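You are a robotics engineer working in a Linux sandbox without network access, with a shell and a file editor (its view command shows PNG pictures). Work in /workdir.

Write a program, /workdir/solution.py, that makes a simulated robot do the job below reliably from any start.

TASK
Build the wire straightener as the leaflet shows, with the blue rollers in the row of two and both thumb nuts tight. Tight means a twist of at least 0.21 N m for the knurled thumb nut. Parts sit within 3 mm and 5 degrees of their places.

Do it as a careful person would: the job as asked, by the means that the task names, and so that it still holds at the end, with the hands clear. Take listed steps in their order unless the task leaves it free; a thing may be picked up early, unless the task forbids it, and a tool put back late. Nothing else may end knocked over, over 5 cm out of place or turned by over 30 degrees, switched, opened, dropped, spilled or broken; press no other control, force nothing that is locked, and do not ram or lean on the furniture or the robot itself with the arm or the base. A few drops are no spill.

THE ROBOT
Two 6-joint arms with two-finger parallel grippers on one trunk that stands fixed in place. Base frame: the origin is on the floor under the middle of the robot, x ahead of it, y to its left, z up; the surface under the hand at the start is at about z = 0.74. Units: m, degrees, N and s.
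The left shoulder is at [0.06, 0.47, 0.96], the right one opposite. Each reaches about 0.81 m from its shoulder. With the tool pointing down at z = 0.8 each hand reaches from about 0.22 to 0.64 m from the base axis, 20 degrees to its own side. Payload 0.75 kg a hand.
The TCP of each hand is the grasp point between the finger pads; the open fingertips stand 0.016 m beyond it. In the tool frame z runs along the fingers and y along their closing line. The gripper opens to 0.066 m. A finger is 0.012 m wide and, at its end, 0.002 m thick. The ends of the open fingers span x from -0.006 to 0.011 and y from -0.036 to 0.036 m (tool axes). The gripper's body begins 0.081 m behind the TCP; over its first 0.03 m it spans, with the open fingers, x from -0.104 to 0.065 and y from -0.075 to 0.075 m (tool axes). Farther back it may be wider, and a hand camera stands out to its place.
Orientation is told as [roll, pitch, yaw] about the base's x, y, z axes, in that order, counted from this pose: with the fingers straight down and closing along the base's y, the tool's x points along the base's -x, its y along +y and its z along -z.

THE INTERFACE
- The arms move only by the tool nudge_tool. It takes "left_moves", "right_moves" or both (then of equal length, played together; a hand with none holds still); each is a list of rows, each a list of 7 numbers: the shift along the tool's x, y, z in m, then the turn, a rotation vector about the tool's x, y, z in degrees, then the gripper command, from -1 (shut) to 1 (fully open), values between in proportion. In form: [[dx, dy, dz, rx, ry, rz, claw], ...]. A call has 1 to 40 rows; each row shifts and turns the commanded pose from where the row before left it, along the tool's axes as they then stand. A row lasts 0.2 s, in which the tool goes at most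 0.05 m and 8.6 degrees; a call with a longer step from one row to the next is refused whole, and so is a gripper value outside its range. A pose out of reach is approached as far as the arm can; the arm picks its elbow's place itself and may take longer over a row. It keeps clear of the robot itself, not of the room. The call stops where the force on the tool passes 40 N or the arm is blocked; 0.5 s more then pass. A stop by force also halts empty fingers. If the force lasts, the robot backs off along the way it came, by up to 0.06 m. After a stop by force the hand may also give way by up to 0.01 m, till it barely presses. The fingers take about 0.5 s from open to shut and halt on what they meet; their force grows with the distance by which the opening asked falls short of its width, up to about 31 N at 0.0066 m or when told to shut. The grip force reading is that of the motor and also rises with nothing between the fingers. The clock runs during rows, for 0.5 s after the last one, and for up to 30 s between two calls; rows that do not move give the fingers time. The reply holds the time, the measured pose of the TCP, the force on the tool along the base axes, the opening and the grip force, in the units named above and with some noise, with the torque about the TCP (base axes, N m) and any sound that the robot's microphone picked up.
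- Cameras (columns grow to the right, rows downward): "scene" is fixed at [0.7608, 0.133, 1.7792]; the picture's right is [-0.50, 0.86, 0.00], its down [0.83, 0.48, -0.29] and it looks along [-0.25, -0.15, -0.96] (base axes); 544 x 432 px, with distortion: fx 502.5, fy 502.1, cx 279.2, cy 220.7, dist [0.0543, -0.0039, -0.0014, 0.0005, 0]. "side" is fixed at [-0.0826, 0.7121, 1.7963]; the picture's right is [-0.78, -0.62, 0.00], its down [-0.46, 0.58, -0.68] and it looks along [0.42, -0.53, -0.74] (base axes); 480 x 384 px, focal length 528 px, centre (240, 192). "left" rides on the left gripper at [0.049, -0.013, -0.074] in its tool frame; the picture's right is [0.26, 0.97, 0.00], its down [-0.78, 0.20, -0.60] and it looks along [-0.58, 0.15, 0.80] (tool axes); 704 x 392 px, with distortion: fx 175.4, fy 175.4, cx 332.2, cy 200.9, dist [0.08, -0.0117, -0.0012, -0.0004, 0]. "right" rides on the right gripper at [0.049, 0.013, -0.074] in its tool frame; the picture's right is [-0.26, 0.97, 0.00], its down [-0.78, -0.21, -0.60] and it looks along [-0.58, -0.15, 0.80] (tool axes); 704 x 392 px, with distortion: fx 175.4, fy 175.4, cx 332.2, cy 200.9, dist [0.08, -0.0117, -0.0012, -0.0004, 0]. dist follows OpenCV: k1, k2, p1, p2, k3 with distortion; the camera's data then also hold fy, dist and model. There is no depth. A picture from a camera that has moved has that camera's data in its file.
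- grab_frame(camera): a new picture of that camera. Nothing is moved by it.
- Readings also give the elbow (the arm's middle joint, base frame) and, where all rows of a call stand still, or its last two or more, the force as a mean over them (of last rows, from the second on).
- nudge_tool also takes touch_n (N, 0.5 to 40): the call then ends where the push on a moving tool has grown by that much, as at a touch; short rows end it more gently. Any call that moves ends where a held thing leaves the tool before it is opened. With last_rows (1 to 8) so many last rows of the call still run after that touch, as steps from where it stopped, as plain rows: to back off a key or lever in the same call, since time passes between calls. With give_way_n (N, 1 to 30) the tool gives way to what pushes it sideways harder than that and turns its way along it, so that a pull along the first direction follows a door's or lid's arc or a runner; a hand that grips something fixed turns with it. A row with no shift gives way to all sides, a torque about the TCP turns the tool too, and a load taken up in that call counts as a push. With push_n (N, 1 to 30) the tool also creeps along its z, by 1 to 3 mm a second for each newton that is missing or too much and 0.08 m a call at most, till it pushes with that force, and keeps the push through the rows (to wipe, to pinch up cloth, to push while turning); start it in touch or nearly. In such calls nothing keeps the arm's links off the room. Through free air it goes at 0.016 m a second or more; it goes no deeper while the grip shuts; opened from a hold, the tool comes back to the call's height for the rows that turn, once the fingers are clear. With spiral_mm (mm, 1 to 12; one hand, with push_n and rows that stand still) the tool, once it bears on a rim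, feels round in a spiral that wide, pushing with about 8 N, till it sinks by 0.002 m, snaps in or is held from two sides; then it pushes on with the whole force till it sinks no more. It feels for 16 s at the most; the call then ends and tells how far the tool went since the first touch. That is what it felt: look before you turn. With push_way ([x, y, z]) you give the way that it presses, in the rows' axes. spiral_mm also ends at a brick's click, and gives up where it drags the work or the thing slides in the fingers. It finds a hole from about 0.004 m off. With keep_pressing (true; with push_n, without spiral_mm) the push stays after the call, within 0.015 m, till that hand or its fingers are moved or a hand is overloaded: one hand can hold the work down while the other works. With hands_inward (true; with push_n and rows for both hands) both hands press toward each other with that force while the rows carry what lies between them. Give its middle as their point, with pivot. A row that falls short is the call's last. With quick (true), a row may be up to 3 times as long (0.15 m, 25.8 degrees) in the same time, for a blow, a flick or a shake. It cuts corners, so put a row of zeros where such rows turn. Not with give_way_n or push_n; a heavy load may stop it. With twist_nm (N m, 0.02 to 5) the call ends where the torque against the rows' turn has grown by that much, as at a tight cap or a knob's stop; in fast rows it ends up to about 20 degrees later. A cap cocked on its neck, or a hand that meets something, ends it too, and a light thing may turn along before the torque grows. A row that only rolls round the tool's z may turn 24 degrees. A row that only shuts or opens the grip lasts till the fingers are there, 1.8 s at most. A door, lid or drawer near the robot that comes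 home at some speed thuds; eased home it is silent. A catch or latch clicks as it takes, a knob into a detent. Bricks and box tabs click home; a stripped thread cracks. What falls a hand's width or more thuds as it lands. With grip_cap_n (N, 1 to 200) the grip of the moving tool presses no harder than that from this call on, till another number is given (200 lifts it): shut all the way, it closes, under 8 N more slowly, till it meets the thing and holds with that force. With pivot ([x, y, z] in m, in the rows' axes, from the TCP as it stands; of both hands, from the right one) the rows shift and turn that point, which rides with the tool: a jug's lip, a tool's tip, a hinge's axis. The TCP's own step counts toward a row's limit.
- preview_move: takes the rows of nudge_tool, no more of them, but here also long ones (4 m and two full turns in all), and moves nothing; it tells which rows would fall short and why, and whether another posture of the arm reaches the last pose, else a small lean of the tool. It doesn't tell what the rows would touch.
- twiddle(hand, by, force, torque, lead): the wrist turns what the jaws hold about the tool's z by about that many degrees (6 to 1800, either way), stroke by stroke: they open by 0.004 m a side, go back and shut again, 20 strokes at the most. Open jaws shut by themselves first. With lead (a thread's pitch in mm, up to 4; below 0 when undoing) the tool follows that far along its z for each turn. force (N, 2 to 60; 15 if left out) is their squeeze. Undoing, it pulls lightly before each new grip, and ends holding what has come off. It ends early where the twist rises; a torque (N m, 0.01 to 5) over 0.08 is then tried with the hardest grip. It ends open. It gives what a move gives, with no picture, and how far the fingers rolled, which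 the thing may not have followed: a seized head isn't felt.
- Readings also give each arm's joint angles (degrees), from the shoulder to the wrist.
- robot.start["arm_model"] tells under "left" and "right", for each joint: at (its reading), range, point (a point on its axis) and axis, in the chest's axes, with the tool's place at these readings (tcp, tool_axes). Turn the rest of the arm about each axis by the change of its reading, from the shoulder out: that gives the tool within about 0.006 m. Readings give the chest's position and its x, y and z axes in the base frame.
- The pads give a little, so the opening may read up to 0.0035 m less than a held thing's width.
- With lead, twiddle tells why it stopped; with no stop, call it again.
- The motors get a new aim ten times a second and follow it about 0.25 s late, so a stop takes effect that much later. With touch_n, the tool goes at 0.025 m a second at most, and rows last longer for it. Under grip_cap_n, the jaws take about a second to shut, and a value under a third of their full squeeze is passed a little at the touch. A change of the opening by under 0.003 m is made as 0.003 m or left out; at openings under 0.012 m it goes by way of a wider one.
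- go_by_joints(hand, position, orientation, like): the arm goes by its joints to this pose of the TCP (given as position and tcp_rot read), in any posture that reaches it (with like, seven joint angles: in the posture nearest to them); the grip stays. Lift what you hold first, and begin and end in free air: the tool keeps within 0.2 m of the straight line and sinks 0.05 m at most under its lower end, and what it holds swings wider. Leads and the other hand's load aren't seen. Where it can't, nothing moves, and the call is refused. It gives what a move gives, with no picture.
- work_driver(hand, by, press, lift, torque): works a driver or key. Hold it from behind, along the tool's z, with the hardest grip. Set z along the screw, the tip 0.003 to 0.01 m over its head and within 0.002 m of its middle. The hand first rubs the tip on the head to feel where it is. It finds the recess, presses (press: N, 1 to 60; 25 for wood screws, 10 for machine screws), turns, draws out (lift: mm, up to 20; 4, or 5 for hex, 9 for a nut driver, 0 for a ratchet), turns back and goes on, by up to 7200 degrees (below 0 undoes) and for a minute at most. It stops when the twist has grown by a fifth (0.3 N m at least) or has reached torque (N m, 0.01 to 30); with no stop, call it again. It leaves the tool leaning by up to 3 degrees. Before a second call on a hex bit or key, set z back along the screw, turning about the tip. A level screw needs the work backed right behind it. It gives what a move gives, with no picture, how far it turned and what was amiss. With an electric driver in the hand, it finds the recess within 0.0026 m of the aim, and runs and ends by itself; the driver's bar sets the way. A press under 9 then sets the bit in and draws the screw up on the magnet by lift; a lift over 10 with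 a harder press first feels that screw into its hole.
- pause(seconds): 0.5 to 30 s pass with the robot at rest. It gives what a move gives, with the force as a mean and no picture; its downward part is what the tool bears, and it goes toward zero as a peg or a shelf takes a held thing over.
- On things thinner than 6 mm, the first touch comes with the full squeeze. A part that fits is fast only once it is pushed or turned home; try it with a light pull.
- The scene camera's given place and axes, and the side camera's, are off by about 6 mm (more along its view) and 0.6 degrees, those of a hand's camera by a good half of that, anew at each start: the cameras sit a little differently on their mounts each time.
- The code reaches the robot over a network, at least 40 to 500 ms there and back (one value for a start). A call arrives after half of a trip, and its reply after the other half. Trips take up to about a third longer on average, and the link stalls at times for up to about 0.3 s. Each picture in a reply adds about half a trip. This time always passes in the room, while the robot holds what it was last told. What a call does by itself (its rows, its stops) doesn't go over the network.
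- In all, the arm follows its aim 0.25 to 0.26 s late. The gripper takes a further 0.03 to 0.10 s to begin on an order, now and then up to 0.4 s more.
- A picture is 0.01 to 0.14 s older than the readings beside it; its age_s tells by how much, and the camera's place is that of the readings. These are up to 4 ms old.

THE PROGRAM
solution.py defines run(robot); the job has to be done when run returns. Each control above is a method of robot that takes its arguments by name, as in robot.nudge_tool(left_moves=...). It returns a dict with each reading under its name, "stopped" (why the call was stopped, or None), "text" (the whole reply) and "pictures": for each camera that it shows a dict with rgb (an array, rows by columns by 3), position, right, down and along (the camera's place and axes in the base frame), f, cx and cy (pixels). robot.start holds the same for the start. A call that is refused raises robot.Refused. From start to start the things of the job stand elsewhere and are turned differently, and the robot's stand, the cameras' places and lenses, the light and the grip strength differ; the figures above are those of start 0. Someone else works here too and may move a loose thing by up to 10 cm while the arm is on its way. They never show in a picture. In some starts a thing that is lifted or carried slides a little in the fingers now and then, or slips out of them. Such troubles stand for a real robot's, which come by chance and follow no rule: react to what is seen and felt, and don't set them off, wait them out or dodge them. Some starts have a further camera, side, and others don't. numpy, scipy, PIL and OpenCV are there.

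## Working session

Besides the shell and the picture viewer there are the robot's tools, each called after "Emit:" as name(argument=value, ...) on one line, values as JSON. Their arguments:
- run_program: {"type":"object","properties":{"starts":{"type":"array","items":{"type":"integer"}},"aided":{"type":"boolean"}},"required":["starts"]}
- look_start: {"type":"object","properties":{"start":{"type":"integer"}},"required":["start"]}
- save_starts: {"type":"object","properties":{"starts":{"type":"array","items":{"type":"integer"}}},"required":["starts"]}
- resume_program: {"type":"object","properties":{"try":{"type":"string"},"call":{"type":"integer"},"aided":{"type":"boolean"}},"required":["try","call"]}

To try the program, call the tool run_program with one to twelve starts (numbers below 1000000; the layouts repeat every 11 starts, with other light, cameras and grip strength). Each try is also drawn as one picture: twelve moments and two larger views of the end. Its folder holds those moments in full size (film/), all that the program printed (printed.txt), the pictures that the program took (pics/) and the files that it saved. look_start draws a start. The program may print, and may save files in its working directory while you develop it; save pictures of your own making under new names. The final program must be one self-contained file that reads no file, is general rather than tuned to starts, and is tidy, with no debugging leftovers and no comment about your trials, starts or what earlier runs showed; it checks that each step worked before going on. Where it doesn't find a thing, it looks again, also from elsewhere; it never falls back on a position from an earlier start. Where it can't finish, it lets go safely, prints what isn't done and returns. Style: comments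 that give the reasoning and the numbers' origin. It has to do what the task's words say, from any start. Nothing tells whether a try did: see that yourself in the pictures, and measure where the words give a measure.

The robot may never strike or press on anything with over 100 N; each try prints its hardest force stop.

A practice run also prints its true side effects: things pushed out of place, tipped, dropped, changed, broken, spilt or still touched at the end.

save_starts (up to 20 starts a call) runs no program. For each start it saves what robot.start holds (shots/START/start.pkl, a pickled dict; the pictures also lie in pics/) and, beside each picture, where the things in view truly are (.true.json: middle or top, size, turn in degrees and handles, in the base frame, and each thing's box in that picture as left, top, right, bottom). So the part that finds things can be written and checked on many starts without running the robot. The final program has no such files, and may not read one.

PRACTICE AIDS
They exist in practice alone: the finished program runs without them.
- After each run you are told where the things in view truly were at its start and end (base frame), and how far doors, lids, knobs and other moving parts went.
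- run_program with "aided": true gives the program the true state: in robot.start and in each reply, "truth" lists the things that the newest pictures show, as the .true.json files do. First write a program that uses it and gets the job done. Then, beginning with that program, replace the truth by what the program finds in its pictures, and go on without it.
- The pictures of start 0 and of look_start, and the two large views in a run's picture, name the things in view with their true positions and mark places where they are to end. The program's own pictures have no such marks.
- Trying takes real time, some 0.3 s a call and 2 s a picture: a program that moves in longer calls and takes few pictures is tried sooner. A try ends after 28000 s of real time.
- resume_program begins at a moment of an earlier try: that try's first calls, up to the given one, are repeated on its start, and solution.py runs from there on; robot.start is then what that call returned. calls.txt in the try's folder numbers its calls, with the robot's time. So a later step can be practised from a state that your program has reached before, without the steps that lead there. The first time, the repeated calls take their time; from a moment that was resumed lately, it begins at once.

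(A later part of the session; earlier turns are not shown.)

Emit:
run_program(starts=[97,98,99,100,101,102,103,104,105,106,107,108], aided=false)

```text
start 97: the program ran to its end; ended at 1476 s after 843 calls; force stops 0; side effects: none; picture: runs/032_start97/film.png
truly, at the start (base frame, m): straightener base middle [0.517, 0.054, 0.77], turned 56.0 degrees; steel axle middle [0.429, 0.205, 0.762], turned 10.0 degrees; flanged bronze bush middle [0.537, 0.464, 0.768], turned -137.0 degrees; white guide roller middle [0.534, -0.118, 0.766], turned 160.0 degrees; steel axle middle [0.416, 0.483, 0.762], turned 43.0 degrees; flanged bronze bush middle [0.433, 0.42, 0.768], turned -153.0 degrees; white guide roller middle [0.472, -0.19, 0.766], turned 175.0 degrees; steel axle middle [0.639, 0.49, 0.762], turned 64.0 degrees; flanged bronze bush middle [0.55, 0.35, 0.768], turned 41.0 degrees; white guide roller middle [0.541, -0.289, 0.766], turned 159.0 degrees; steel axle middle [0.636, 0.178, 0.748], turned -30.0 degrees; flanged bronze bush middle [0.594, 0.355, 0.768], turned -141.0 degrees; blue guide roller middle [0.543, -0.353, 0.758], turned 1.0 degrees; steel axle middle [0.644, 0.421, 0.762], turned 4.0 degrees; flanged bronze bush middle [0.431, 0.276, 0.768], turned 159.0 degrees; blue guide roller middle [0.403, -0.095, 0.748], turned -94.0 degrees
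truly, at the end (base frame, m): straightener base middle [0.344, -0.109, 0.77], turned 53.0 degrees; steel axle middle [0.373, -0.096, 0.768], turned -71.0 degrees; flanged bronze bush middle [0.373, -0.096, 0.772], turned 111.0 degrees; white guide roller middle [0.298, -0.145, 0.773], turned -131.0 degrees; steel axle middle [0.332, -0.1, 0.768], turned 42.0 degrees; flanged bronze bush middle [0.365, -0.055, 0.772], turned 96.0 degrees; white guide roller middle [0.332, -0.1, 0.773], turned -101.0 degrees; steel axle middle [0.339, -0.141, 0.768], turned -33.0 degrees; flanged bronze bush middle [0.298, -0.145, 0.772], turned -55.0 degrees; white guide roller middle [0.365, -0.055, 0.773], turned -133.0 degrees; steel axle middle [0.366, -0.056, 0.768], turned 64.0 degrees; flanged bronze bush middle [0.339, -0.141, 0.772], turned -163.0 degrees; blue guide roller middle [0.373, -0.096, 0.773], turned -118.0 degrees; steel axle middle [0.298, -0.145, 0.768], turned -78.0 degrees; flanged bronze bush middle [0.332, -0.1, 0.772], turned 70.0 degrees; blue guide roller middle [0.338, -0.141, 0.773], turned 166.0 degrees
The straightener is built and both thumb nuts are tight.

start 98: the program ran to its end; ended at 1584 s after 878 calls; force stops 0; side effects: none; picture: runs/032_start98/film.png
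truly, at the start (base frame, m): straightener base middle [0.548, 0.001, 0.77], turned 0.0 degrees; steel axle middle [0.575, 0.35, 0.768], turned -180.0 degrees; flanged bronze bush middle [0.529, 0.227, 0.768], turned 179.0 degrees; white guide roller middle [0.506, -0.165, 0.748], turned -143.0 degrees; steel axle middle [0.554, 0.106, 0.762], turned -74.0 degrees; flanged bronze bush middle [0.636, 0.399, 0.749], turned -16.0 degrees; white guide roller middle [0.462, -0.285, 0.766], turned 5.0 degrees; steel axle middle [0.538, 0.395, 0.762], turned -23.0 degrees; flanged bronze bush middle [0.483, 0.223, 0.768], turned 7.0 degrees; white guide roller middle [0.529, -0.475, 0.758], turned -178.0 degrees; steel axle middle [0.673, 0.283, 0.748], turned -90.0 degrees; flanged bronze bush middle [0.433, 0.342, 0.768], turned -169.0 degrees; blue guide roller middle [0.537, -0.297, 0.766], turned -76.0 degrees; steel axle middle [0.639, 0.2, 0.762], turned 116.0 degrees; flanged bronze bush middle [0.463, 0.294, 0.768], turned -114.0 degrees; blue guide roller middle [0.436, -0.151, 0.748], turned -69.0 degrees
truly, at the end (base frame, m): straightener base middle [0.367, -0.11, 0.77], turned 26.0 degrees; steel axle middle [0.41, -0.072, 0.768], turned 164.0 degrees; flanged bronze bush middle [0.41, -0.072, 0.772], turned 176.0 degrees; steel axle middle [0.348, -0.136, 0.768], turned -63.0 degrees; flanged bronze bush middle [0.36, -0.097, 0.772], turned -97.0 degrees; white guide roller middle [0.41, -0.072, 0.773], turned 1.0 degrees; steel axle middle [0.31, -0.122, 0.768], turned -29.0 degrees; flanged bronze bush middle [0.31, -0.122, 0.772], turned -69.0 degrees; white guide roller middle [0.31, -0.122, 0.773], turned -17.0 degrees; steel axle middle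 [0.36, -0.097, 0.768], turned -169.0 degrees; flanged bronze bush middle [0.398, -0.111, 0.772], turned -37.0 degrees; blue guide roller middle [0.398, -0.111, 0.773], turned -37.0 degrees; steel axle middle [0.398, -0.111, 0.768], turned 59.0 degrees; flanged bronze bush middle [0.348, -0.136, 0.772], turned 62.0 degrees; blue guide roller middle [0.349, -0.136, 0.773], turned 76.0 degrees; red top plate middle [0.367, -0.11, 0.787], turned 26.0 degrees
The straightener is built and both thumb nuts are tight.

start 99: the program ran to its end; ended at 4491 s after 2624 calls; force stops 0; side effects: none; picture: runs/032_start99/film.png
truly, at the start (base frame, m): straightener base middle [0.504, -0.013, 0.77], turned -74.0 degrees; steel axle middle [0.576, 0.393, 0.762], turned -8.0 degrees; flanged bronze bush middle [0.444, 0.262, 0.768], turned 22.0 degrees; white guide roller middle [0.532, -0.225, 0.766], turned 158.0 degrees; steel axle middle [0.644, 0.267, 0.762], turned -125.0 degrees; flanged bronze bush middle [0.438, 0.371, 0.768], turned 150.0 degrees; white guide roller middle [0.432, -0.269, 0.766], turned -94.0 degrees; steel axle middle [0.641, 0.198, 0.762], turned 25.0 degrees; flanged bronze bush middle [0.587, 0.187, 0.768], turned 121.0 degrees; white guide roller middle [0.532, -0.365, 0.766], turned 53.0 degrees; steel axle middle [0.643, 0.39, 0.762], turned 133.0 degrees; flanged bronze bush middle [0.558, 0.144, 0.768], turned 68.0 degrees; blue guide roller middle [0.496, -0.293, 0.766], turned -153.0 degrees; steel axle middle [0.673, 0.157, 0.748], turned 78.0 degrees; flanged bronze bush middle [0.415, 0.199, 0.75], turned -53.0 degrees; blue guide roller middle [0.45, -0.191, 0.766], turned 46.0 degrees
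truly, at the end (base frame, m): straightener base middle [0.299, -0.066, 0.77], turned -71.0 degrees; steel axle middle [0.313, -0.061, 0.768], turned -14.0 degrees; flanged bronze bush middle [0.313, -0.061, 0.772], turned -47.0 degrees; white guide roller middle [0.314, -0.061, 0.773], turned -137.0 degrees; steel axle middle [0.331, -0.114, 0.768], turned -180.0 degrees; flanged bronze bush middle [0.276, -0.044, 0.772], turned 96.0 degrees; white guide roller middle [0.295, -0.008, 0.773], turned -73.0 degrees; steel axle middle [0.276, -0.044, 0.768], turned -46.0 degrees; flanged bronze bush middle [0.331, -0.114, 0.772], turned 82.0 degrees; white guide roller middle [0.331, -0.114, 0.773], turned 57.0 degrees; steel axle middle [0.294, -0.097, 0.768], turned 75.0 degrees; flanged bronze bush middle [0.294, -0.097, 0.772], turned 44.0 degrees; blue guide roller middle [0.294, -0.097, 0.773], turned -134.0 degrees; steel axle middle [0.295, -0.008, 0.768], turned 15.0 degrees; flanged bronze bush middle [0.295, -0.008, 0.772], turned -109.0 degrees; blue guide roller middle [0.276, -0.044, 0.773], turned 140.0 degrees
The straightener is built and both thumb nuts are tight.

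start 100: the program ran to its end; ended at 1416 s after 830 calls; force stops 0; side effects: none; picture: runs/032_start100/film.png
truly, at the start (base frame, m): straightener base middle [0.56, -0.006, 0.77], turned 19.0 degrees; steel axle middle [0.578, 0.338, 0.768], turned -178.0 degrees; flanged bronze bush middle [0.626, 0.241, 0.768], turned -30.0 degrees; white guide roller middle [0.532, -0.184, 0.757], turned -175.0 degrees; steel axle middle [0.565, 0.388, 0.762], turned -99.0 degrees; flanged bronze bush middle [0.518, 0.223, 0.768], turned -121.0 degrees; white guide roller middle [0.523, -0.262, 0.766], turned 97.0 degrees; steel axle middle [0.395, 0.118, 0.748], turned -126.0 degrees; flanged bronze bush middle [0.417, 0.368, 0.75], turned 154.0 degrees; white guide roller middle [0.539, -0.373, 0.766], turned 51.0 degrees; steel axle middle [0.672, 0.297, 0.748], turned -101.0 degrees; flanged bronze bush middle [0.565, 0.194, 0.768], turned -43.0 degrees; blue guide roller middle [0.534, -0.448, 0.766], turned -166.0 degrees; steel axle middle [0.417, 0.303, 0.762], turned -10.0 degrees; flanged bronze bush middle [0.628, 0.347, 0.768], turned 102.0 degrees; blue guide roller middle [0.464, -0.2, 0.766], turned -78.0 degrees
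truly, at the end (base frame, m): straightener base middle [0.368, -0.118, 0.77], turned 26.0 degrees; steel axle middle [0.4, -0.12, 0.768], turned 172.0 degrees; flanged bronze bush middle [0.349, -0.144, 0.772], turned -140.0 degrees; white guide roller middle [0.362, -0.104, 0.773], turned 71.0 degrees; steel axle middle [0.349, -0.144, 0.768], turned -88.0 degrees; flanged bronze bush middle [0.4, -0.12, 0.772], turned -53.0 degrees; white guide roller middle [0.311, -0.129, 0.773], turned 153.0 degrees; steel axle middle [0.311, -0.129, 0.768], turned 62.0 degrees; flanged bronze bush middle [0.362, -0.105, 0.772], turned -45.0 degrees; white guide roller middle [0.411, -0.081, 0.773], turned 106.0 degrees; steel axle middle [0.361, -0.105, 0.768], turned -125.0 degrees; flanged bronze bush middle [0.412, -0.081, 0.772], turned -64.0 degrees; blue guide roller middle [0.4, -0.119, 0.773], turned -51.0 degrees; steel axle middle [0.412, -0.08, 0.768], turned -121.0 degrees; flanged bronze bush middle [0.311, -0.129, 0.772], turned 36.0 degrees; blue guide roller middle [0.349, -0.144, 0.773], turned 97.0 degrees
The straightener is built and both thumb nuts are tight.

start 101: the program ran to its end; ended at 1500 s after 845 calls; force stops 0; side effects: none; picture: runs/032_start101/film.png
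truly, at the start (base frame, m): straightener base middle [0.556, 0.005, 0.77], turned 8.0 degrees; steel axle middle [0.633, 0.491, 0.762], turned -171.0 degrees; flanged bronze bush middle [0.417, 0.308, 0.768], turned -58.0 degrees; white guide roller middle [0.454, -0.141, 0.766], turned -62.0 degrees; steel axle middle [0.643, 0.389, 0.762], turned 93.0 degrees; flanged bronze bush middle [0.615, 0.183, 0.749], turned -166.0 degrees; white guide roller middle [0.465, -0.199, 0.766], turned 174.0 degrees; steel axle middle [0.548, 0.326, 0.768], turned -18.0 degrees; flanged bronze bush middle [0.365, 0.383, 0.749], turned -78.0 degrees; white guide roller middle [0.53, -0.268, 0.766], turned 53.0 degrees; steel axle middle [0.463, 0.492, 0.762], turned -84.0 degrees; flanged bronze bush middle [0.418, 0.234, 0.768], turned 157.0 degrees; blue guide roller middle [0.529, -0.198, 0.766], turned -74.0 degrees; steel axle middle [0.565, 0.228, 0.768], turned 139.0 degrees; flanged bronze bush middle [0.518, 0.164, 0.749], turned -175.0 degrees; blue guide roller middle [0.381, -0.102, 0.748], turned -162.0 degrees
truly, at the end (base frame, m): straightener base middle [0.369, -0.096, 0.77], turned 41.0 degrees; steel axle middle [0.4, -0.089, 0.768], turned 142.0 degrees; flanged bronze bush middle [0.4, -0.09, 0.772], turned -31.0 degrees; white guide roller middle [0.317, -0.122, 0.773], turned 24.0 degrees; steel axle middle [0.358, -0.126, 0.768], turned 56.0 degrees; flanged bronze bush middle [0.402, -0.048, 0.772], turned -135.0 degrees; white guide roller middle [0.359, -0.085, 0.773], turned -100.0 degrees; steel axle middle [0.359, -0.085, 0.768], turned -24.0 degrees; flanged bronze bush middle [0.359, -0.085, 0.772], turned 171.0 degrees; white guide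 roller middle [0.401, -0.048, 0.773], turned 110.0 degrees; steel axle middle [0.402, -0.048, 0.768], turned -103.0 degrees; flanged bronze bush middle [0.358, -0.126, 0.772], turned -175.0 degrees; blue guide roller middle [0.4, -0.09, 0.773], turned 28.0 degrees; steel axle middle [0.317, -0.122, 0.768], turned 75.0 degrees; flanged bronze bush middle [0.317, -0.122, 0.772], turned -111.0 degrees; blue guide roller middle [0.357, -0.126, 0.773], turned 73.0 degrees
The straightener is built and both thumb nuts are tight.

start 102: the program ran to its end; ended at 1601 s after 926 calls; force stops 0; side effects: none; picture: runs/032_start102/film.png
truly, at the start (base frame, m): straightener base middle [0.552, -0.052, 0.77], turned 168.0 degrees; steel axle middle [0.419, 0.389, 0.762], turned 94.0 degrees; flanged bronze bush middle [0.625, 0.104, 0.75], turned 175.0 degrees; white guide roller middle [0.455, -0.169, 0.748], turned -11.0 degrees; steel axle middle [0.642, 0.326, 0.762], turned 41.0 degrees; flanged bronze bush middle [0.405, 0.124, 0.75], turned 103.0 degrees; white guide roller middle [0.468, -0.295, 0.766], turned 173.0 degrees; steel axle middle [0.58, 0.394, 0.762], turned 7.0 degrees; flanged bronze bush middle [0.642, 0.152, 0.75], turned -165.0 degrees; white guide roller middle [0.531, -0.375, 0.766], turned 27.0 degrees; steel axle middle [0.588, 0.073, 0.748], turned 8.0 degrees; flanged bronze bush middle [0.624, 0.194, 0.768], turned 2.0 degrees; blue guide roller middle [0.532, -0.295, 0.766], turned -75.0 degrees; steel axle middle [0.643, 0.273, 0.762], turned 102.0 degrees; flanged bronze bush middle [0.645, 0.39, 0.749], turned -52.0 degrees; blue guide roller middle [0.393, -0.215, 0.748], turned 26.0 degrees
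truly, at the end (base frame, m): straightener base middle [0.367, -0.122, 0.77], turned -162.0 degrees; steel axle middle [0.389, -0.099, 0.768], turned -151.0 degrees; flanged bronze bush middle [0.319, -0.154, 0.772], turned 157.0 degrees; white guide roller middle [0.319, -0.154, 0.773], turned -68.0 degrees; steel axle middle [0.372, -0.136, 0.768], turned -45.0 degrees; flanged bronze bush middle [0.372, -0.136, 0.772], turned -174.0 degrees; white guide roller middle [0.425, -0.118, 0.773], turned 146.0 degrees; steel axle middle [0.319, -0.153, 0.768], turned -106.0 degrees; flanged bronze bush middle [0.336, -0.116, 0.772], turned 93.0 degrees; white guide roller middle [0.372, -0.135, 0.773], turned 60.0 degrees; steel axle middle [0.336, -0.116, 0.768], turned -38.0 degrees; flanged bronze bush middle [0.425, -0.118, 0.772], turned -41.0 degrees; blue guide roller middle [0.336, -0.117, 0.773], turned -57.0 degrees; steel axle middle [0.425, -0.118, 0.768], turned 29.0 degrees; flanged bronze bush middle [0.389, -0.099, 0.772], turned -121.0 degrees; blue guide roller middle [0.389, -0.098, 0.773], turned 103.0 degrees
The straightener is built and both thumb nuts are tight.

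start 103: the program ran to its end; ended at 1700 s after 1026 calls; force stops 0; side effects: none; picture: runs/032_start103/film.png
truly, at the start (base frame, m): straightener base middle [0.484, 0.08, 0.77], turned 165.0 degrees; steel axle middle [0.64, 0.432, 0.762], turned 125.0 degrees; flanged bronze bush middle [0.565, 0.392, 0.768], turned 109.0 degrees; white guide roller middle [0.451, -0.039, 0.748], turned -45.0 degrees; steel axle middle [0.602, 0.473, 0.748], turned 146.0 degrees; flanged bronze bush middle [0.657, 0.274, 0.75], turned -90.0 degrees; white guide roller middle [0.474, -0.265, 0.766], turned 172.0 degrees; steel axle middle [0.652, 0.19, 0.751], turned 75.0 degrees; flanged bronze bush middle [0.531, 0.303, 0.768], turned -65.0 degrees; white guide roller middle [0.544, -0.414, 0.766], turned -88.0 degrees; steel axle middle [0.417, 0.431, 0.762], turned -63.0 degrees; flanged bronze bush middle [0.539, 0.444, 0.75], turned 37.0 degrees; blue guide roller middle [0.538, -0.241, 0.766], turned -30.0 degrees; steel axle middle [0.47, 0.442, 0.762], turned 143.0 degrees; flanged bronze bush middle [0.457, 0.206, 0.768], turned 151.0 degrees; blue guide roller middle [0.472, -0.161, 0.766], turned 67.0 degrees
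truly, at the end (base frame, m): straightener base middle [0.339, -0.11, 0.77], turned -130.0 degrees; steel axle middle [0.315, -0.163, 0.768], turned 17.0 degrees; flanged bronze bush middle [0.351, -0.12, 0.772], turned 81.0 degrees; white guide roller middle [0.351, -0.12, 0.773], turned -118.0 degrees; steel axle middle [0.386, -0.077, 0.768], turned 129.0 degrees; flanged bronze bush middle [0.345, -0.079, 0.772], turned -158.0 degrees; white guide roller middle [0.386, -0.076, 0.773], turned -137.0 degrees; steel axle middle [0.345, -0.079, 0.768], turned -51.0 degrees; flanged bronze bush middle [0.315, -0.163, 0.772], turned 159.0 degrees; white guide roller middle [0.315, -0.163, 0.773], turned -12.0 degrees; steel axle middle [0.351, -0.12, 0.768], turned 17.0 degrees; blue guide roller middle [0.31, -0.123, 0.773], turned -69.0 degrees; steel axle middle [0.31, -0.122, 0.768], turned 133.0 degrees; flanged bronze bush middle [0.31, -0.122, 0.772], turned 156.0 degrees; blue guide roller middle [0.345, -0.079, 0.773], turned -18.0 degrees; red top plate middle [0.339, -0.11, 0.787], turned -130.0 degrees
The straightener is built and both thumb nuts are tight.

start 104: the program ran to its end; ended at 1625 s after 885 calls; force stops 0; side effects: none; picture: runs/032_start104/film.png
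truly, at the start (base frame, m): straightener base middle [0.546, -0.059, 0.77], turned 36.0 degrees; steel axle middle [0.561, 0.343, 0.762], turned 64.0 degrees; flanged bronze bush middle [0.491, 0.354, 0.749], turned 6.0 degrees; white guide roller middle [0.493, -0.193, 0.748], turned -78.0 degrees; steel axle middle [0.438, 0.223, 0.748], turned 52.0 degrees; flanged bronze bush middle [0.561, 0.166, 0.768], turned 6.0 degrees; white guide roller middle [0.444, -0.362, 0.748], turned 117.0 degrees; steel axle middle [0.713, 0.358, 0.748], turned -88.0 degrees; flanged bronze bush middle [0.614, 0.243, 0.768], turned 74.0 degrees; white guide roller middle [0.588, -0.431, 0.766], turned 53.0 degrees; steel axle middle [0.57, 0.03, 0.748], turned 149.0 degrees; flanged bronze bush middle [0.455, 0.101, 0.749], turned 43.0 degrees; blue guide roller middle [0.588, -0.361, 0.766], turned -75.0 degrees; steel axle middle [0.693, 0.194, 0.762], turned -112.0 degrees; flanged bronze bush middle [0.676, 0.29, 0.768], turned 39.0 degrees; blue guide roller middle [0.571, -0.238, 0.748], turned 46.0 degrees
truly, at the end (base frame, m): straightener base middle [0.372, -0.126, 0.77], turned 22.0 degrees; steel axle middle [0.403, -0.129, 0.768], turned 92.0 degrees; flanged bronze bush middle [0.366, -0.112, 0.772], turned 147.0 degrees; white guide roller middle [0.366, -0.112, 0.773], turned -57.0 degrees; steel axle middle [0.418, -0.091, 0.768], turned -37.0 degrees; flanged bronze bush middle [0.418, -0.091, 0.772], turned -31.0 degrees; white guide roller middle [0.315, -0.132, 0.773], turned -176.0 degrees; steel axle middle [0.366, -0.112, 0.768], turned -108.0 degrees; flanged bronze bush middle [0.352, -0.149, 0.772], turned 94.0 degrees; white guide roller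 middle [0.418, -0.091, 0.773], turned 134.0 degrees; steel axle middle [0.314, -0.132, 0.768], turned -127.0 degrees; flanged bronze bush middle [0.315, -0.132, 0.772], turned -41.0 degrees; blue guide roller middle [0.403, -0.129, 0.773], turned 83.0 degrees; steel axle middle [0.352, -0.15, 0.768], turned -169.0 degrees; flanged bronze bush middle [0.403, -0.129, 0.772], turned 47.0 degrees; blue guide roller middle [0.352, -0.149, 0.773], turned 69.0 degrees
The straightener is built and both thumb nuts are tight.

start 105: the program ran to its end; ended at 1472 s after 885 calls; force stops 0; side effects: none; picture: runs/032_start105/film.png
truly, at the start (base frame, m): straightener base middle [0.527, 0.05, 0.77], turned 79.0 degrees; steel axle middle [0.517, 0.479, 0.768], turned -165.0 degrees; flanged bronze bush middle [0.392, 0.306, 0.749], turned 153.0 degrees; white guide roller middle [0.532, -0.125, 0.766], turned 158.0 degrees; steel axle middle [0.575, 0.207, 0.762], turned 151.0 degrees; flanged bronze bush middle [0.463, 0.511, 0.75], turned -4.0 degrees; white guide roller middle [0.468, -0.195, 0.766], turned 173.0 degrees; steel axle middle [0.437, 0.148, 0.762], turned -125.0 degrees; flanged bronze bush middle [0.411, 0.413, 0.768], turned 74.0 degrees; white guide roller middle [0.43, -0.363, 0.758], turned 6.0 degrees; steel axle middle [0.62, 0.206, 0.762], turned 19.0 degrees; flanged bronze bush middle [0.557, 0.388, 0.768], turned -13.0 degrees; blue guide roller middle [0.534, -0.363, 0.757], turned 81.0 degrees; steel axle middle [0.644, 0.267, 0.762], turned -144.0 degrees; flanged bronze bush middle [0.4, 0.362, 0.768], turned 140.0 degrees; blue guide roller middle [0.419, -0.13, 0.758], turned -55.0 degrees
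truly, at the end (base frame, m): straightener base middle [0.279, -0.068, 0.77], turned 87.0 degrees; steel axle middle [0.295, -0.041, 0.768], turned 132.0 degrees; flanged bronze bush middle [0.267, -0.011, 0.772], turned -126.0 degrees; white guide roller middle [0.26, -0.122, 0.773], turned -130.0 degrees; steel axle middle [0.267, -0.011, 0.768], turned 119.0 degrees; flanged bronze bush middle [0.295, -0.041, 0.772], turned 7.0 degrees; white guide roller middle [0.264, -0.067, 0.773], turned -55.0 degrees; steel axle middle [0.264, -0.067, 0.768], turned -143.0 degrees; flanged bronze bush middle [0.264, -0.067, 0.772], turned 85.0 degrees; white guide roller middle [0.267, -0.011, 0.773], turned -156.0 degrees; steel axle middle [0.292, -0.097, 0.768], turned -15.0 degrees; flanged bronze bush middle [0.26, -0.123, 0.772], turned -121.0 degrees; blue guide roller middle [0.295, -0.04, 0.773], turned -21.0 degrees; steel axle middle [0.26, -0.123, 0.768], turned 152.0 degrees; flanged bronze bush middle [0.292, -0.096, 0.772], turned 33.0 degrees; blue guide roller middle [0.292, -0.096, 0.773], turned -48.0 degrees
The straightener is built and both thumb nuts are tight.

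start 106: the program ran to its end; ended at 2020 s after 1096 calls; force stops 0; side effects: none; picture: runs/032_start106/film.png
truly, at the start (base frame, m): straightener base middle [0.545, -0.066, 0.77], turned -91.0 degrees; steel axle middle [0.386, 0.261, 0.748], turned -86.0 degrees; flanged bronze bush middle [0.415, 0.156, 0.75], turned 147.0 degrees; white guide roller middle [0.438, -0.227, 0.766], turned 5.0 degrees; steel axle middle [0.42, 0.205, 0.762], turned -58.0 degrees; flanged bronze bush middle [0.565, 0.247, 0.768], turned 154.0 degrees; white guide roller middle [0.445, -0.306, 0.766], turned 87.0 degrees; steel axle middle [0.572, 0.427, 0.748], turned 140.0 degrees; flanged bronze bush middle [0.542, 0.184, 0.768], turned -18.0 degrees; white guide roller middle [0.527, -0.393, 0.766], turned -79.0 degrees; steel axle middle [0.641, 0.229, 0.762], turned -114.0 degrees; flanged bronze bush middle [0.464, 0.132, 0.768], turned 73.0 degrees; blue guide roller middle [0.532, -0.295, 0.766], turned -75.0 degrees; steel axle middle [0.644, 0.33, 0.762], turned 64.0 degrees; flanged bronze bush middle [0.635, 0.11, 0.75], turned 4.0 degrees; blue guide roller middle [0.386, -0.21, 0.748], turned -96.0 degrees
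truly, at the end (base frame, m): straightener base middle [0.425, -0.048, 0.77], turned -37.0 degrees; steel axle middle [0.389, -0.002, 0.768], turned -16.0 degrees; flanged bronze bush middle [0.394, -0.043, 0.772], turned 94.0 degrees; white guide roller middle [0.434, -0.036, 0.773], turned 88.0 degrees; steel axle middle [0.434, -0.036, 0.768], turned -127.0 degrees; flanged bronze bush middle [0.438, -0.077, 0.772], turned 56.0 degrees; white guide roller middle [0.479, -0.069, 0.773], turned 5.0 degrees; steel axle middle [0.394, -0.043, 0.768], turned 70.0 degrees; flanged bronze bush middle [0.479, -0.069, 0.772], turned -85.0 degrees; white guide roller middle [0.39, -0.003, 0.773], turned 68.0 degrees; steel axle middle [0.479, -0.07, 0.768], turned -166.0 degrees; flanged bronze bush middle [0.434, -0.036, 0.772], turned 97.0 degrees; blue guide roller middle [0.438, -0.077, 0.773], turned -43.0 degrees; steel axle middle [0.439, -0.077, 0.768], turned -18.0 degrees; flanged bronze bush middle [0.389, -0.003, 0.772], turned -51.0 degrees; blue guide roller middle [0.394, -0.043, 0.773], turned -89.0 degrees
The straightener is built and both thumb nuts are tight.

start 107: the program ran to its end; ended at 1998 s after 935 calls; force stops 0; side effects: none; picture: runs/032_start107/film.png
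truly, at the start (base frame, m): straightener base middle [0.572, -0.054, 0.77], turned 130.0 degrees; steel axle middle [0.644, 0.285, 0.762], turned -46.0 degrees; flanged bronze bush middle [0.404, 0.292, 0.749], turned -89.0 degrees; white guide roller middle [0.534, -0.235, 0.766], turned 157.0 degrees; steel axle middle [0.509, 0.111, 0.762], turned 144.0 degrees; flanged bronze bush middle [0.594, 0.136, 0.768], turned 12.0 degrees; white guide roller middle [0.47, -0.305, 0.766], turned 172.0 degrees; steel axle middle [0.552, 0.425, 0.748], turned 144.0 degrees; flanged bronze bush middle [0.59, 0.336, 0.768], turned 6.0 degrees; white guide roller middle [0.533, -0.375, 0.766], turned 52.0 degrees; steel axle middle [0.595, 0.393, 0.762], turned 174.0 degrees; flanged bronze bush middle [0.549, 0.196, 0.768], turned -14.0 degrees; blue guide roller middle [0.531, -0.485, 0.758], turned 0.0 degrees; steel axle middle [0.644, 0.138, 0.762], turned -87.0 degrees; flanged bronze bush middle [0.462, 0.092, 0.75], turned -5.0 degrees; blue guide roller middle [0.421, -0.237, 0.758], turned 116.0 degrees
truly, at the end (base frame, m): straightener base middle [0.357, -0.01, 0.77], turned 149.0 degrees; steel axle middle [0.397, -0.052, 0.768], turned -92.0 degrees; flanged bronze bush middle [0.34, 0.017, 0.772], turned 118.0 degrees; white guide roller middle [0.397, -0.052, 0.773], turned 156.0 degrees; steel axle middle [0.349, -0.023, 0.768], turned 174.0 degrees; flanged bronze bush middle [0.349, -0.023, 0.772], turned -34.0 degrees; white guide roller middle [0.301, 0.005, 0.773], turned -69.0 degrees; steel axle middle [0.301, 0.006, 0.768], turned 68.0 degrees; flanged bronze bush middle [0.388, -0.012, 0.772], turned -38.0 degrees; white guide roller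 middle [0.349, -0.023, 0.773], turned 125.0 degrees; steel axle middle [0.388, -0.012, 0.768], turned 160.0 degrees; flanged bronze bush middle [0.397, -0.052, 0.772], turned -15.0 degrees; blue guide roller middle [0.34, 0.017, 0.773], turned 176.0 degrees; steel axle middle [0.34, 0.017, 0.768], turned -72.0 degrees; flanged bronze bush middle [0.301, 0.006, 0.772], turned -66.0 degrees; blue guide roller middle [0.388, -0.011, 0.773], turned 2.0 degrees
The straightener is built and both thumb nuts are tight.

start 108: the program ran to its end; ended at 1656 s after 905 calls; force stops 0; side effects: none; picture: runs/032_start108/film.png
truly, at the start (base frame, m): straightener base middle [0.517, 0.054, 0.77], turned 56.0 degrees; steel axle middle [0.429, 0.205, 0.762], turned 10.0 degrees; flanged bronze bush middle [0.537, 0.464, 0.768], turned -137.0 degrees; white guide roller middle [0.534, -0.118, 0.766], turned 160.0 degrees; steel axle middle [0.416, 0.483, 0.762], turned 43.0 degrees; flanged bronze bush middle [0.433, 0.42, 0.768], turned -153.0 degrees; white guide roller middle [0.472, -0.19, 0.766], turned 175.0 degrees; steel axle middle [0.639, 0.49, 0.762], turned 64.0 degrees; flanged bronze bush middle [0.55, 0.35, 0.768], turned 41.0 degrees; white guide roller middle [0.541, -0.289, 0.766], turned 159.0 degrees; steel axle middle [0.636, 0.178, 0.748], turned -30.0 degrees; flanged bronze bush middle [0.594, 0.355, 0.768], turned -141.0 degrees; blue guide roller middle [0.543, -0.353, 0.758], turned 1.0 degrees; steel axle middle [0.644, 0.421, 0.762], turned 4.0 degrees; flanged bronze bush middle [0.431, 0.276, 0.768], turned 159.0 degrees; blue guide roller middle [0.403, -0.095, 0.748], turned -94.0 degrees
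truly, at the end (base frame, m): straightener base middle [0.281, -0.059, 0.77], turned 90.0 degrees; steel axle middle [0.266, -0.059, 0.768], turned 11.0 degrees; flanged bronze bush middle [0.266, -0.059, 0.772], turned 149.0 degrees; white guide roller middle [0.266, -0.115, 0.773], turned -124.0 degrees; steel axle middle [0.296, -0.031, 0.768], turned -14.0 degrees; flanged bronze bush middle [0.265, -0.003, 0.772], turned 148.0 degrees; white guide roller middle [0.266, -0.059, 0.773], turned -49.0 degrees; steel axle middle [0.296, -0.087, 0.768], turned -27.0 degrees; flanged bronze bush middle [0.296, -0.087, 0.772], turned -18.0 degrees; white guide roller middle [0.265, -0.003, 0.773], turned -95.0 degrees; steel axle middle [0.265, -0.003, 0.768], turned -39.0 degrees; flanged bronze bush middle [0.266, -0.115, 0.772], turned -170.0 degrees; blue guide roller middle [0.296, -0.086, 0.773], turned -85.0 degrees; steel axle middle [0.266, -0.115, 0.768], turned -57.0 degrees; flanged bronze bush middle [0.296, -0.031, 0.772], turned 131.0 degrees; blue guide roller middle [0.296, -0.031, 0.773], turned -108.0 degrees
The straightener is built and both thumb nuts are tight.
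```

```bash
cd /workdir; ls runs/032_start99 runs/032_start99/film; for s in $(seq 97 108); do echo -n "$s: "; cat runs/032_start$s/printed.txt | tr '\n' '|' | cut -c1-200; echo; done; python3 -c "
import cv2; print(cv2.imread('/workdir/runs/032_start99/film.png').shape)"; tail -3 runs/032_start99/calls.txt; cat runs/032_start99/pics/$(ls runs/032_start99/pics | sort -n | grep json | tail -1)
```

```text
runs/032_start99:
calls.txt
film
film.png
pics
printed.txt
solution.py

runs/032_start99/film:
00_0s.png
01_72s.png
02_200s.png
03_485s.png
04_818s.png
05_1123s.png
06_1534s.png
07_2103s.png
08_2727s.png
09_3354s.png
10_3914s.png
11_4491s.png
97: The straightener is built and both thumb nuts are tight.|

98: The straightener is built and both thumb nuts are tight.|

99: The straightener is built and both thumb nuts are tight.|

100: The straightener is built and both thumb nuts are tight.|

101: The straightener is built and both thumb nuts are tight.|

102: The straightener is built and both thumb nuts are tight.|

103: The straightener is built and both thumb nuts are tight.|

104: The straightener is built and both thumb nuts are tight.|

105: The straightener is built and both thumb nuts are tight.|

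106: The straightener is built and both thumb nuts are tight.|

107: The straightener is built and both thumb nuts are tight.|

108: The straightener is built and both thumb nuts are tight.|

(1000, 1280, 3)
2622 4485.0 s grab_frame
2623 4489.8 s nudge_tool
2624 4491.3 s nudge_tool
{"position": [0.2364, -0.0138, 0.9283], "right": [-0.6372, 0.7702, -0.0287], "down": [0.6241, 0.5375, 0.5672], "along": [0.4522, 0.3436, -0.823], "f": 175.4, "cx": 332.2, "cy": 200.9, "fy": 175.4, "dist": [0.08, -0.0117, -0.0012, -0.0004, 0], "model": "radial", "age_s": 0.052}
```

View /workdir/runs/032_start99/film.png

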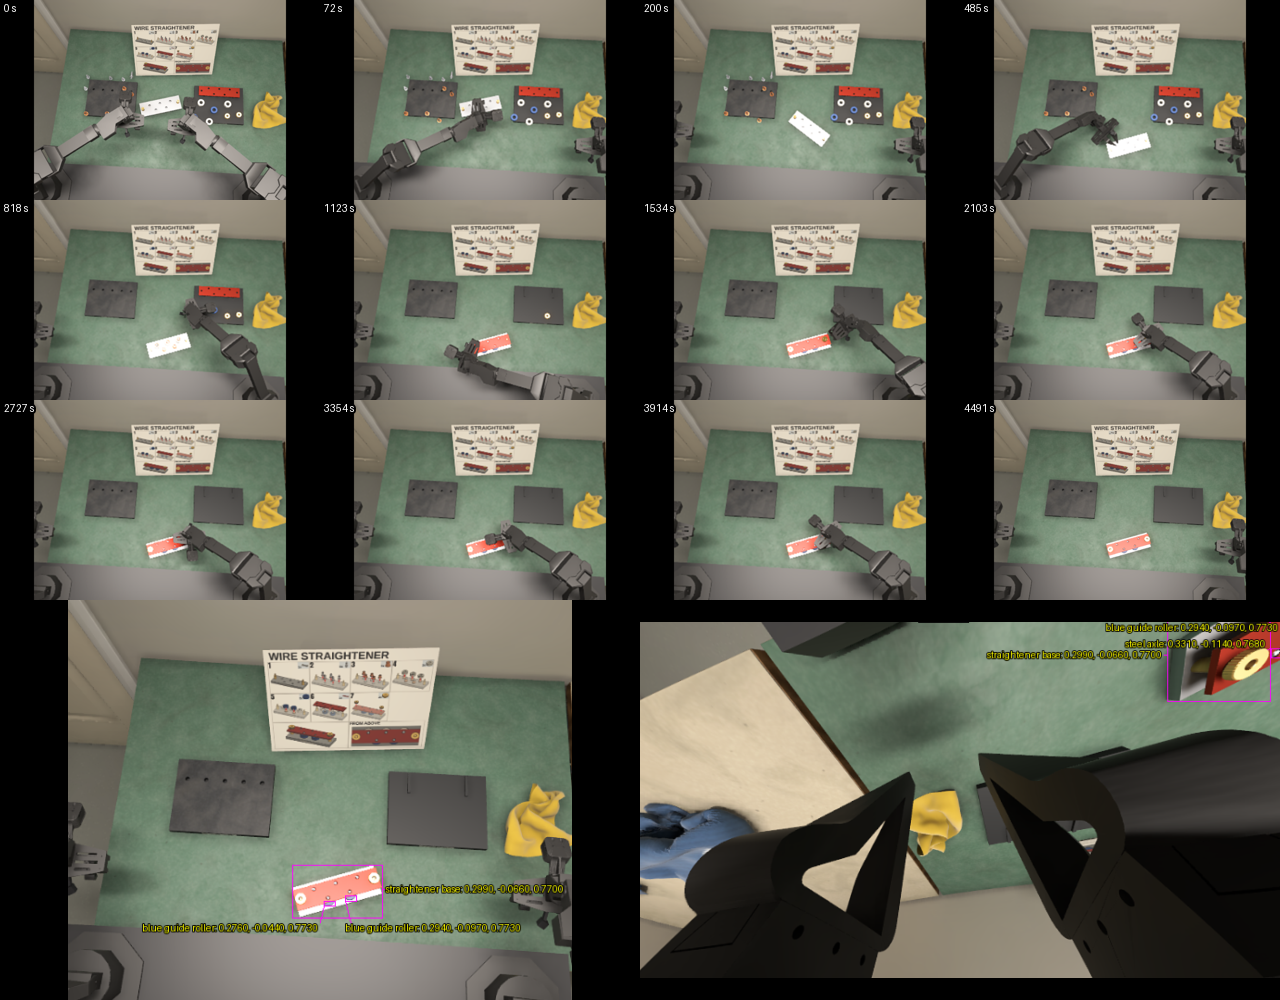

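```bash
cd /workdir; cmp solution.py dev/final.py && echo same; for s in 97 98 99 100 101 102 103 104 105 106 107 108; do d=runs/032_start$s; echo "== $s: $(ls $d/pics | grep -c png) pics, scene: $(ls $d/pics | grep -c scene.png)"; cat $d/printed.txt | tail -n 12; done
```

```text
same
== 97: 152 pics, scene: 4
The straightener is built and both thumb nuts are tight.
== 98: 150 pics, scene: 3
The straightener is built and both thumb nuts are tight.
== 99: 220 pics, scene: 4
The straightener is built and both thumb nuts are tight.
== 100: 139 pics, scene: 3
The straightener is built and both thumb nuts are tight.
== 101: 151 pics, scene: 4
The straightener is built and both thumb nuts are tight.
== 102: 165 pics, scene: 3
The straightener is built and both thumb nuts are tight.
== 103: 181 pics, scene: 4
The straightener is built and both thumb nuts are tight.
== 104: 164 pics, scene: 3
The straightener is built and both thumb nuts are tight.
== 105: 165 pics, scene: 5
The straightener is built and both thumb nuts are tight.
== 106: 145 pics, scene: 4
The straightener is built and both thumb nuts are tight.
== 107: 187 pics, scene: 5
The straightener is built and both thumb nuts are tight.
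== 108: 149 pics, scene: 4
The straightener is built and both thumb nuts are tight.
```

```bash
cd /workdir; ls runs/032_start99 runs/032_start99/film; ls runs/032_start99/pics | tail -n 12; tail -n 20 runs/032_start99/calls.txt
```

```text
runs/032_start99:
calls.txt
film
film.png
pics
printed.txt
solution.py

runs/032_start99/film:
00_0s.png
01_72s.png
02_200s.png
03_485s.png
04_818s.png
05_1123s.png
06_1534s.png
07_2103s.png
08_2727s.png
09_3354s.png
10_3914s.png
11_4491s.png
973_right.json
973_right.png
975_right.json
975_right.png
977_right.json
977_right.png
979_right.json
979_right.png
981_right.json
981_right.png
983_right.json
983_right.png
2605 4460.4 s nudge_tool
2606 4463.4 s nudge_tool
2607 4464.7 s nudge_tool
2608 4465.5 s nudge_tool
2609 4466.4 s nudge_tool
2610 4467.6 s nudge_tool
2611 4468.7 s nudge_tool
2612 4471.7 s nudge_tool
2613 4473.0 s nudge_tool
2614 4473.8 s nudge_tool
2615 4474.6 s nudge_tool
2616 4475.9 s nudge_tool
2617 4477.4 s nudge_tool
2618 4480.6 s nudge_tool
2619 4481.8 s nudge_tool
2620 4482.9 s nudge_tool
2621 4484.9 s nudge_tool
2622 4485.0 s grab_frame
2623 4489.8 s nudge_tool
2624 4491.3 s nudge_tool
```

```bash
cd /workdir; python3 - <<'E'
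import glob,os,re
from PIL import Image, ImageDraw
for s in range(97,109):
    d=f'runs/032_start{s}'
    fs=sorted(glob.glob(d+'/pics/*.png'),key=lambda p:int(os.path.basename(p).split('_')[0]))
    print(s,[os.path.basename(f) for f in fs[-4:]], [os.path.basename(f) for f in fs if 'scene' in f or 'side' in f], Image.open(sorted(glob.glob(d+'/film/11_*.png'))[0]).size)
E
grep -n "^def \|^class \|    def " solution.py | head -150
```

```text
97 ['763_right.png', '854_right.png', '856_right.png', '900_right.png'] ['000_scene.png', '000_side.png', '004_scene.png', '132_scene.png', '185_scene.png'] (640, 400)
98 ['878_right.png', '890_right.png', '892_right.png', '937_right.png'] ['000_scene.png', '000_side.png', '004_scene.png', '123_scene.png'] (640, 400)
99 ['2582_right.png', '2658_right.png', '2661_right.png', '2701_right.png'] ['000_scene.png', '000_side.png', '004_scene.png', '118_scene.png', '170_scene.png'] (640, 400)
100 ['738_right.png', '830_right.png', '832_right.png', '886_right.png'] ['000_scene.png', '000_side.png', '004_scene.png', '123_scene.png'] (640, 400)
101 ['755_right.png', '853_right.png', '855_right.png', '902_right.png'] ['000_scene.png', '000_side.png', '004_scene.png', '131_scene.png', '184_scene.png'] (640, 400)
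102 ['916_right.png', '937_right.png', '939_right.png', '985_right.png'] ['000_scene.png', '000_side.png', '004_scene.png', '123_scene.png'] (640, 400)
103 ['952_right.png', '1042_right.png', '1044_right.png', '1088_right.png'] ['000_scene.png', '000_side.png', '004_scene.png', '137_scene.png', '190_scene.png'] (640, 400)
104 ['793_right.png', '894_right.png', '896_right.png', '944_right.png'] ['000_scene.png', '000_side.png', '004_scene.png', '123_scene.png'] (640, 400)
105 ['806_right.png', '895_right.png', '897_right.png', '943_right.png'] ['000_scene.png', '000_side.png', '004_scene.png', '109_scene.png', '159_scene.png', '210_scene.png'] (640, 400)
106 ['1016_right.png', '1104_right.png', '1106_right.png', '1160_right.png'] ['000_scene.png', '000_side.png', '004_scene.png', '114_scene.png', '158_scene.png'] (640, 400)
107 ['849_right.png', '955_right.png', '957_right.png', '998_right.png'] ['000_scene.png', '000_side.png', '004_scene.png', '117_scene.png', '160_scene.png', '211_scene.png'] (640, 400)
108 ['907_right.png', '909_right.png', '934_right.png', '965_right.png'] ['000_scene.png', '000_side.png', '004_scene.png', '139_scene.png', '190_scene.png'] (640, 400)
32:def rx(a):
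37:def ry(a):
42:def rz(a):
47:def turn(vector):
51:def turn_of(R):
55:def unit(v):
59:def angle_between(a, b):
63:def turn_onto(a, b):
68:def heading(a):
73:def azimuth(v):
77:def ramp(x, zero, one):
82:def lattice(*axes):
86:def surprise(x, covariance):
91:def spread(level, height, tilt, yaw):
98:class Shape:
104:    def __init__(self, rounds=(), boxes=(), holes=(), step=0.002, top_only=False):
119:    def rim(self, x, y, z, r, side):
123:    def stroke(self, a, b):
128:    def edges(self, eye):
144:    def depth(self, eye, rays, shrink=0.0):
153:        def slab(start, way, low, high):
157:        def both(a, b):
174:    def distance(self, X):
184:def turned(steps, bore=None):
224:class Thing:
227:    def __init__(self, kind, p, R=np.eye(3), shape=None):
232:    def at(self, p, R):
235:    def nudged(self, x):
239:    def scored(self, score):
243:    def flipped(self):
246:    def own(self, X):
249:    def world(self, X):
252:    def distance(self, X):
255:    def near(self, X, margin):
262:    def depth(self, eye, rays):
265:    def inside(self, p, R):
269:    def carried(self, p, R):
274:    def bounds(self):
279:    def foot(self):
282:    def raised(self, height):
285:    def resting_on(self, level):
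289:    def upright(self):
294:    def tilt(self):
298:def overlap(a, b):
315:def chain(side, q):
331:def joints_for(side, p, R):
342:def read_joints(reply, side):
348:def leeway(q):
354:def tool_axes(way, lean, roll=0.0):
359:def bearing(side, p):
363:def upright_over(side, p, roll):
368:def finger(gap, side):
376:def gravity_torques(side, q):
387:class Calibration:
397:    def __init__(self):
401:    def part(self, side):
405:    def tool(self, side, q, about=None):
418:        def turns(points, axes):
426:    def camera(self, side, q):
430:    def joints(self, side, p, R):
438:    def update(self, J, prior, x, posterior):
445:    def mark(self, name):
449:    def set_mark(self, name, thing, shift, twist):
455:    def loosen(self, name, shift, twist):
460:    def half_turn(self, name):
463:    def sighting(self, view, name):
473:def sample(image, u, outside=0.0):
480:def blur(image, sigma):
488:class View:
491:    def __init__(self, picture, side=None, gap=None):
505:    def place(self, cal):
511:    def distort(self, a, b):
517:    def pixel(self, X):
522:    def moves(self, X, origin):
530:    def log(self):
537:    def free(self):
547:    def tint(self):
560:    def grain(self):
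566:    def contrast(self):
576:    def likeness(self, kind):
613:    def telling(self):
617:    def showing(self, things, margin=0.002):
629:    def layers(self, kind, sigma):
635:def visible_edges(thing, view, others=()):
649:def fit_edges(thing, views, prior, spans, others=(), start=np.zeros(6)):
687:def template(thing, view, others=(), cells=17):
710:def agreement(view, kind, sigma, u, directions):
716:def match(thing, views, moves, sigma, others=(), cells=17):
729:def quality(thing, views, others=()):
743:def credit(part, views, others=()):
753:def locate(thing, views, prior, others=()):
774:def best_place(patches, yaws, allowed=True):
791:def framed(a, b, rim=0.015):
797:def mosaic(views, image_of, z, hiding=()):
810:def right_way_round(thing, views, others=()):
815:def find_base(views, trays, hiding):
825:def find_plate(views, hiding, z=PLATE_ON_BATTENS):
831:def find_leaflet(views):
841:def find_tray(views, side, hiding):
849:def find_cloth(views, hiding):
864:def seeds(kind, views, open_ground, heights):
875:def best_views(p, views, others=(), count=3):
879:    def worth(view):
894:def identify(kind, seed, views, levels, misfit, others=(), reach=0.012):
925:class Miss(Exception):
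928:    def __init__(self, why, where):
933:class Servo:
941:    def __init__(self, side, q):
947:    def restart(self, q, doubt=1):
953:    def terms(self, q, ways):
958:    def aim_for(self, q, ways=np.zeros(6)):
962:    def learn(self, q, ways, error):
974:class Arm:
977:    def __init__(self, robot, side, cal):
985:    def take(self, reply):
991:    def pose(self):
995:    def load(self):
999:    def wrist(self):
1003:    def send(self, rows, **options):
1017:    def play(self, path, touching=False):
1037:    def roll(self, angle, step, **options):
1047:    def path_to(self, p, R, step, start=None):
1053:    def line(self, p, R, step=0.02, touching=False):
1056:    def settle(self, p, R, within, tries=3):
1067:    def open_to(self, gap):
1071:    def grip(self, gap, **options):
1075:    def unload(self):
1079:    def let_go(self, gap=None):
1084:    def look(self):
1089:def eased(count):
1101:def body_points():
1113:def hand_points(gap_mm):
1125:def clearances(poses, gap, things, held=None):
1141:def reach_cost(side, p, R, rise=0.07):
1154:def stance(side, hold, part, gap, things, spins=None, higher=0.0035):
1192:def across(kind, slant, along=0.0, spin=0.0, skew=0.0):
1206:def holds(kind, skewed):
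1218:def by_its_ends(hold):
1222:def width_of(hold):
1226:def skew_of(hold):
1230:def opening_for(hold):
1235:def slant_of(hold):
1239:def head_up(hold):
1244:def tilt_left(hold):
1250:def stands_up(hold, slack=0):
1254:def detour_cost(hold):
1263:def squeezed(hold):
1277:def towed(back, ways):
1286:def awkwardness(middle, axis, left_needed):
1289:    def farthest(side, half):
```

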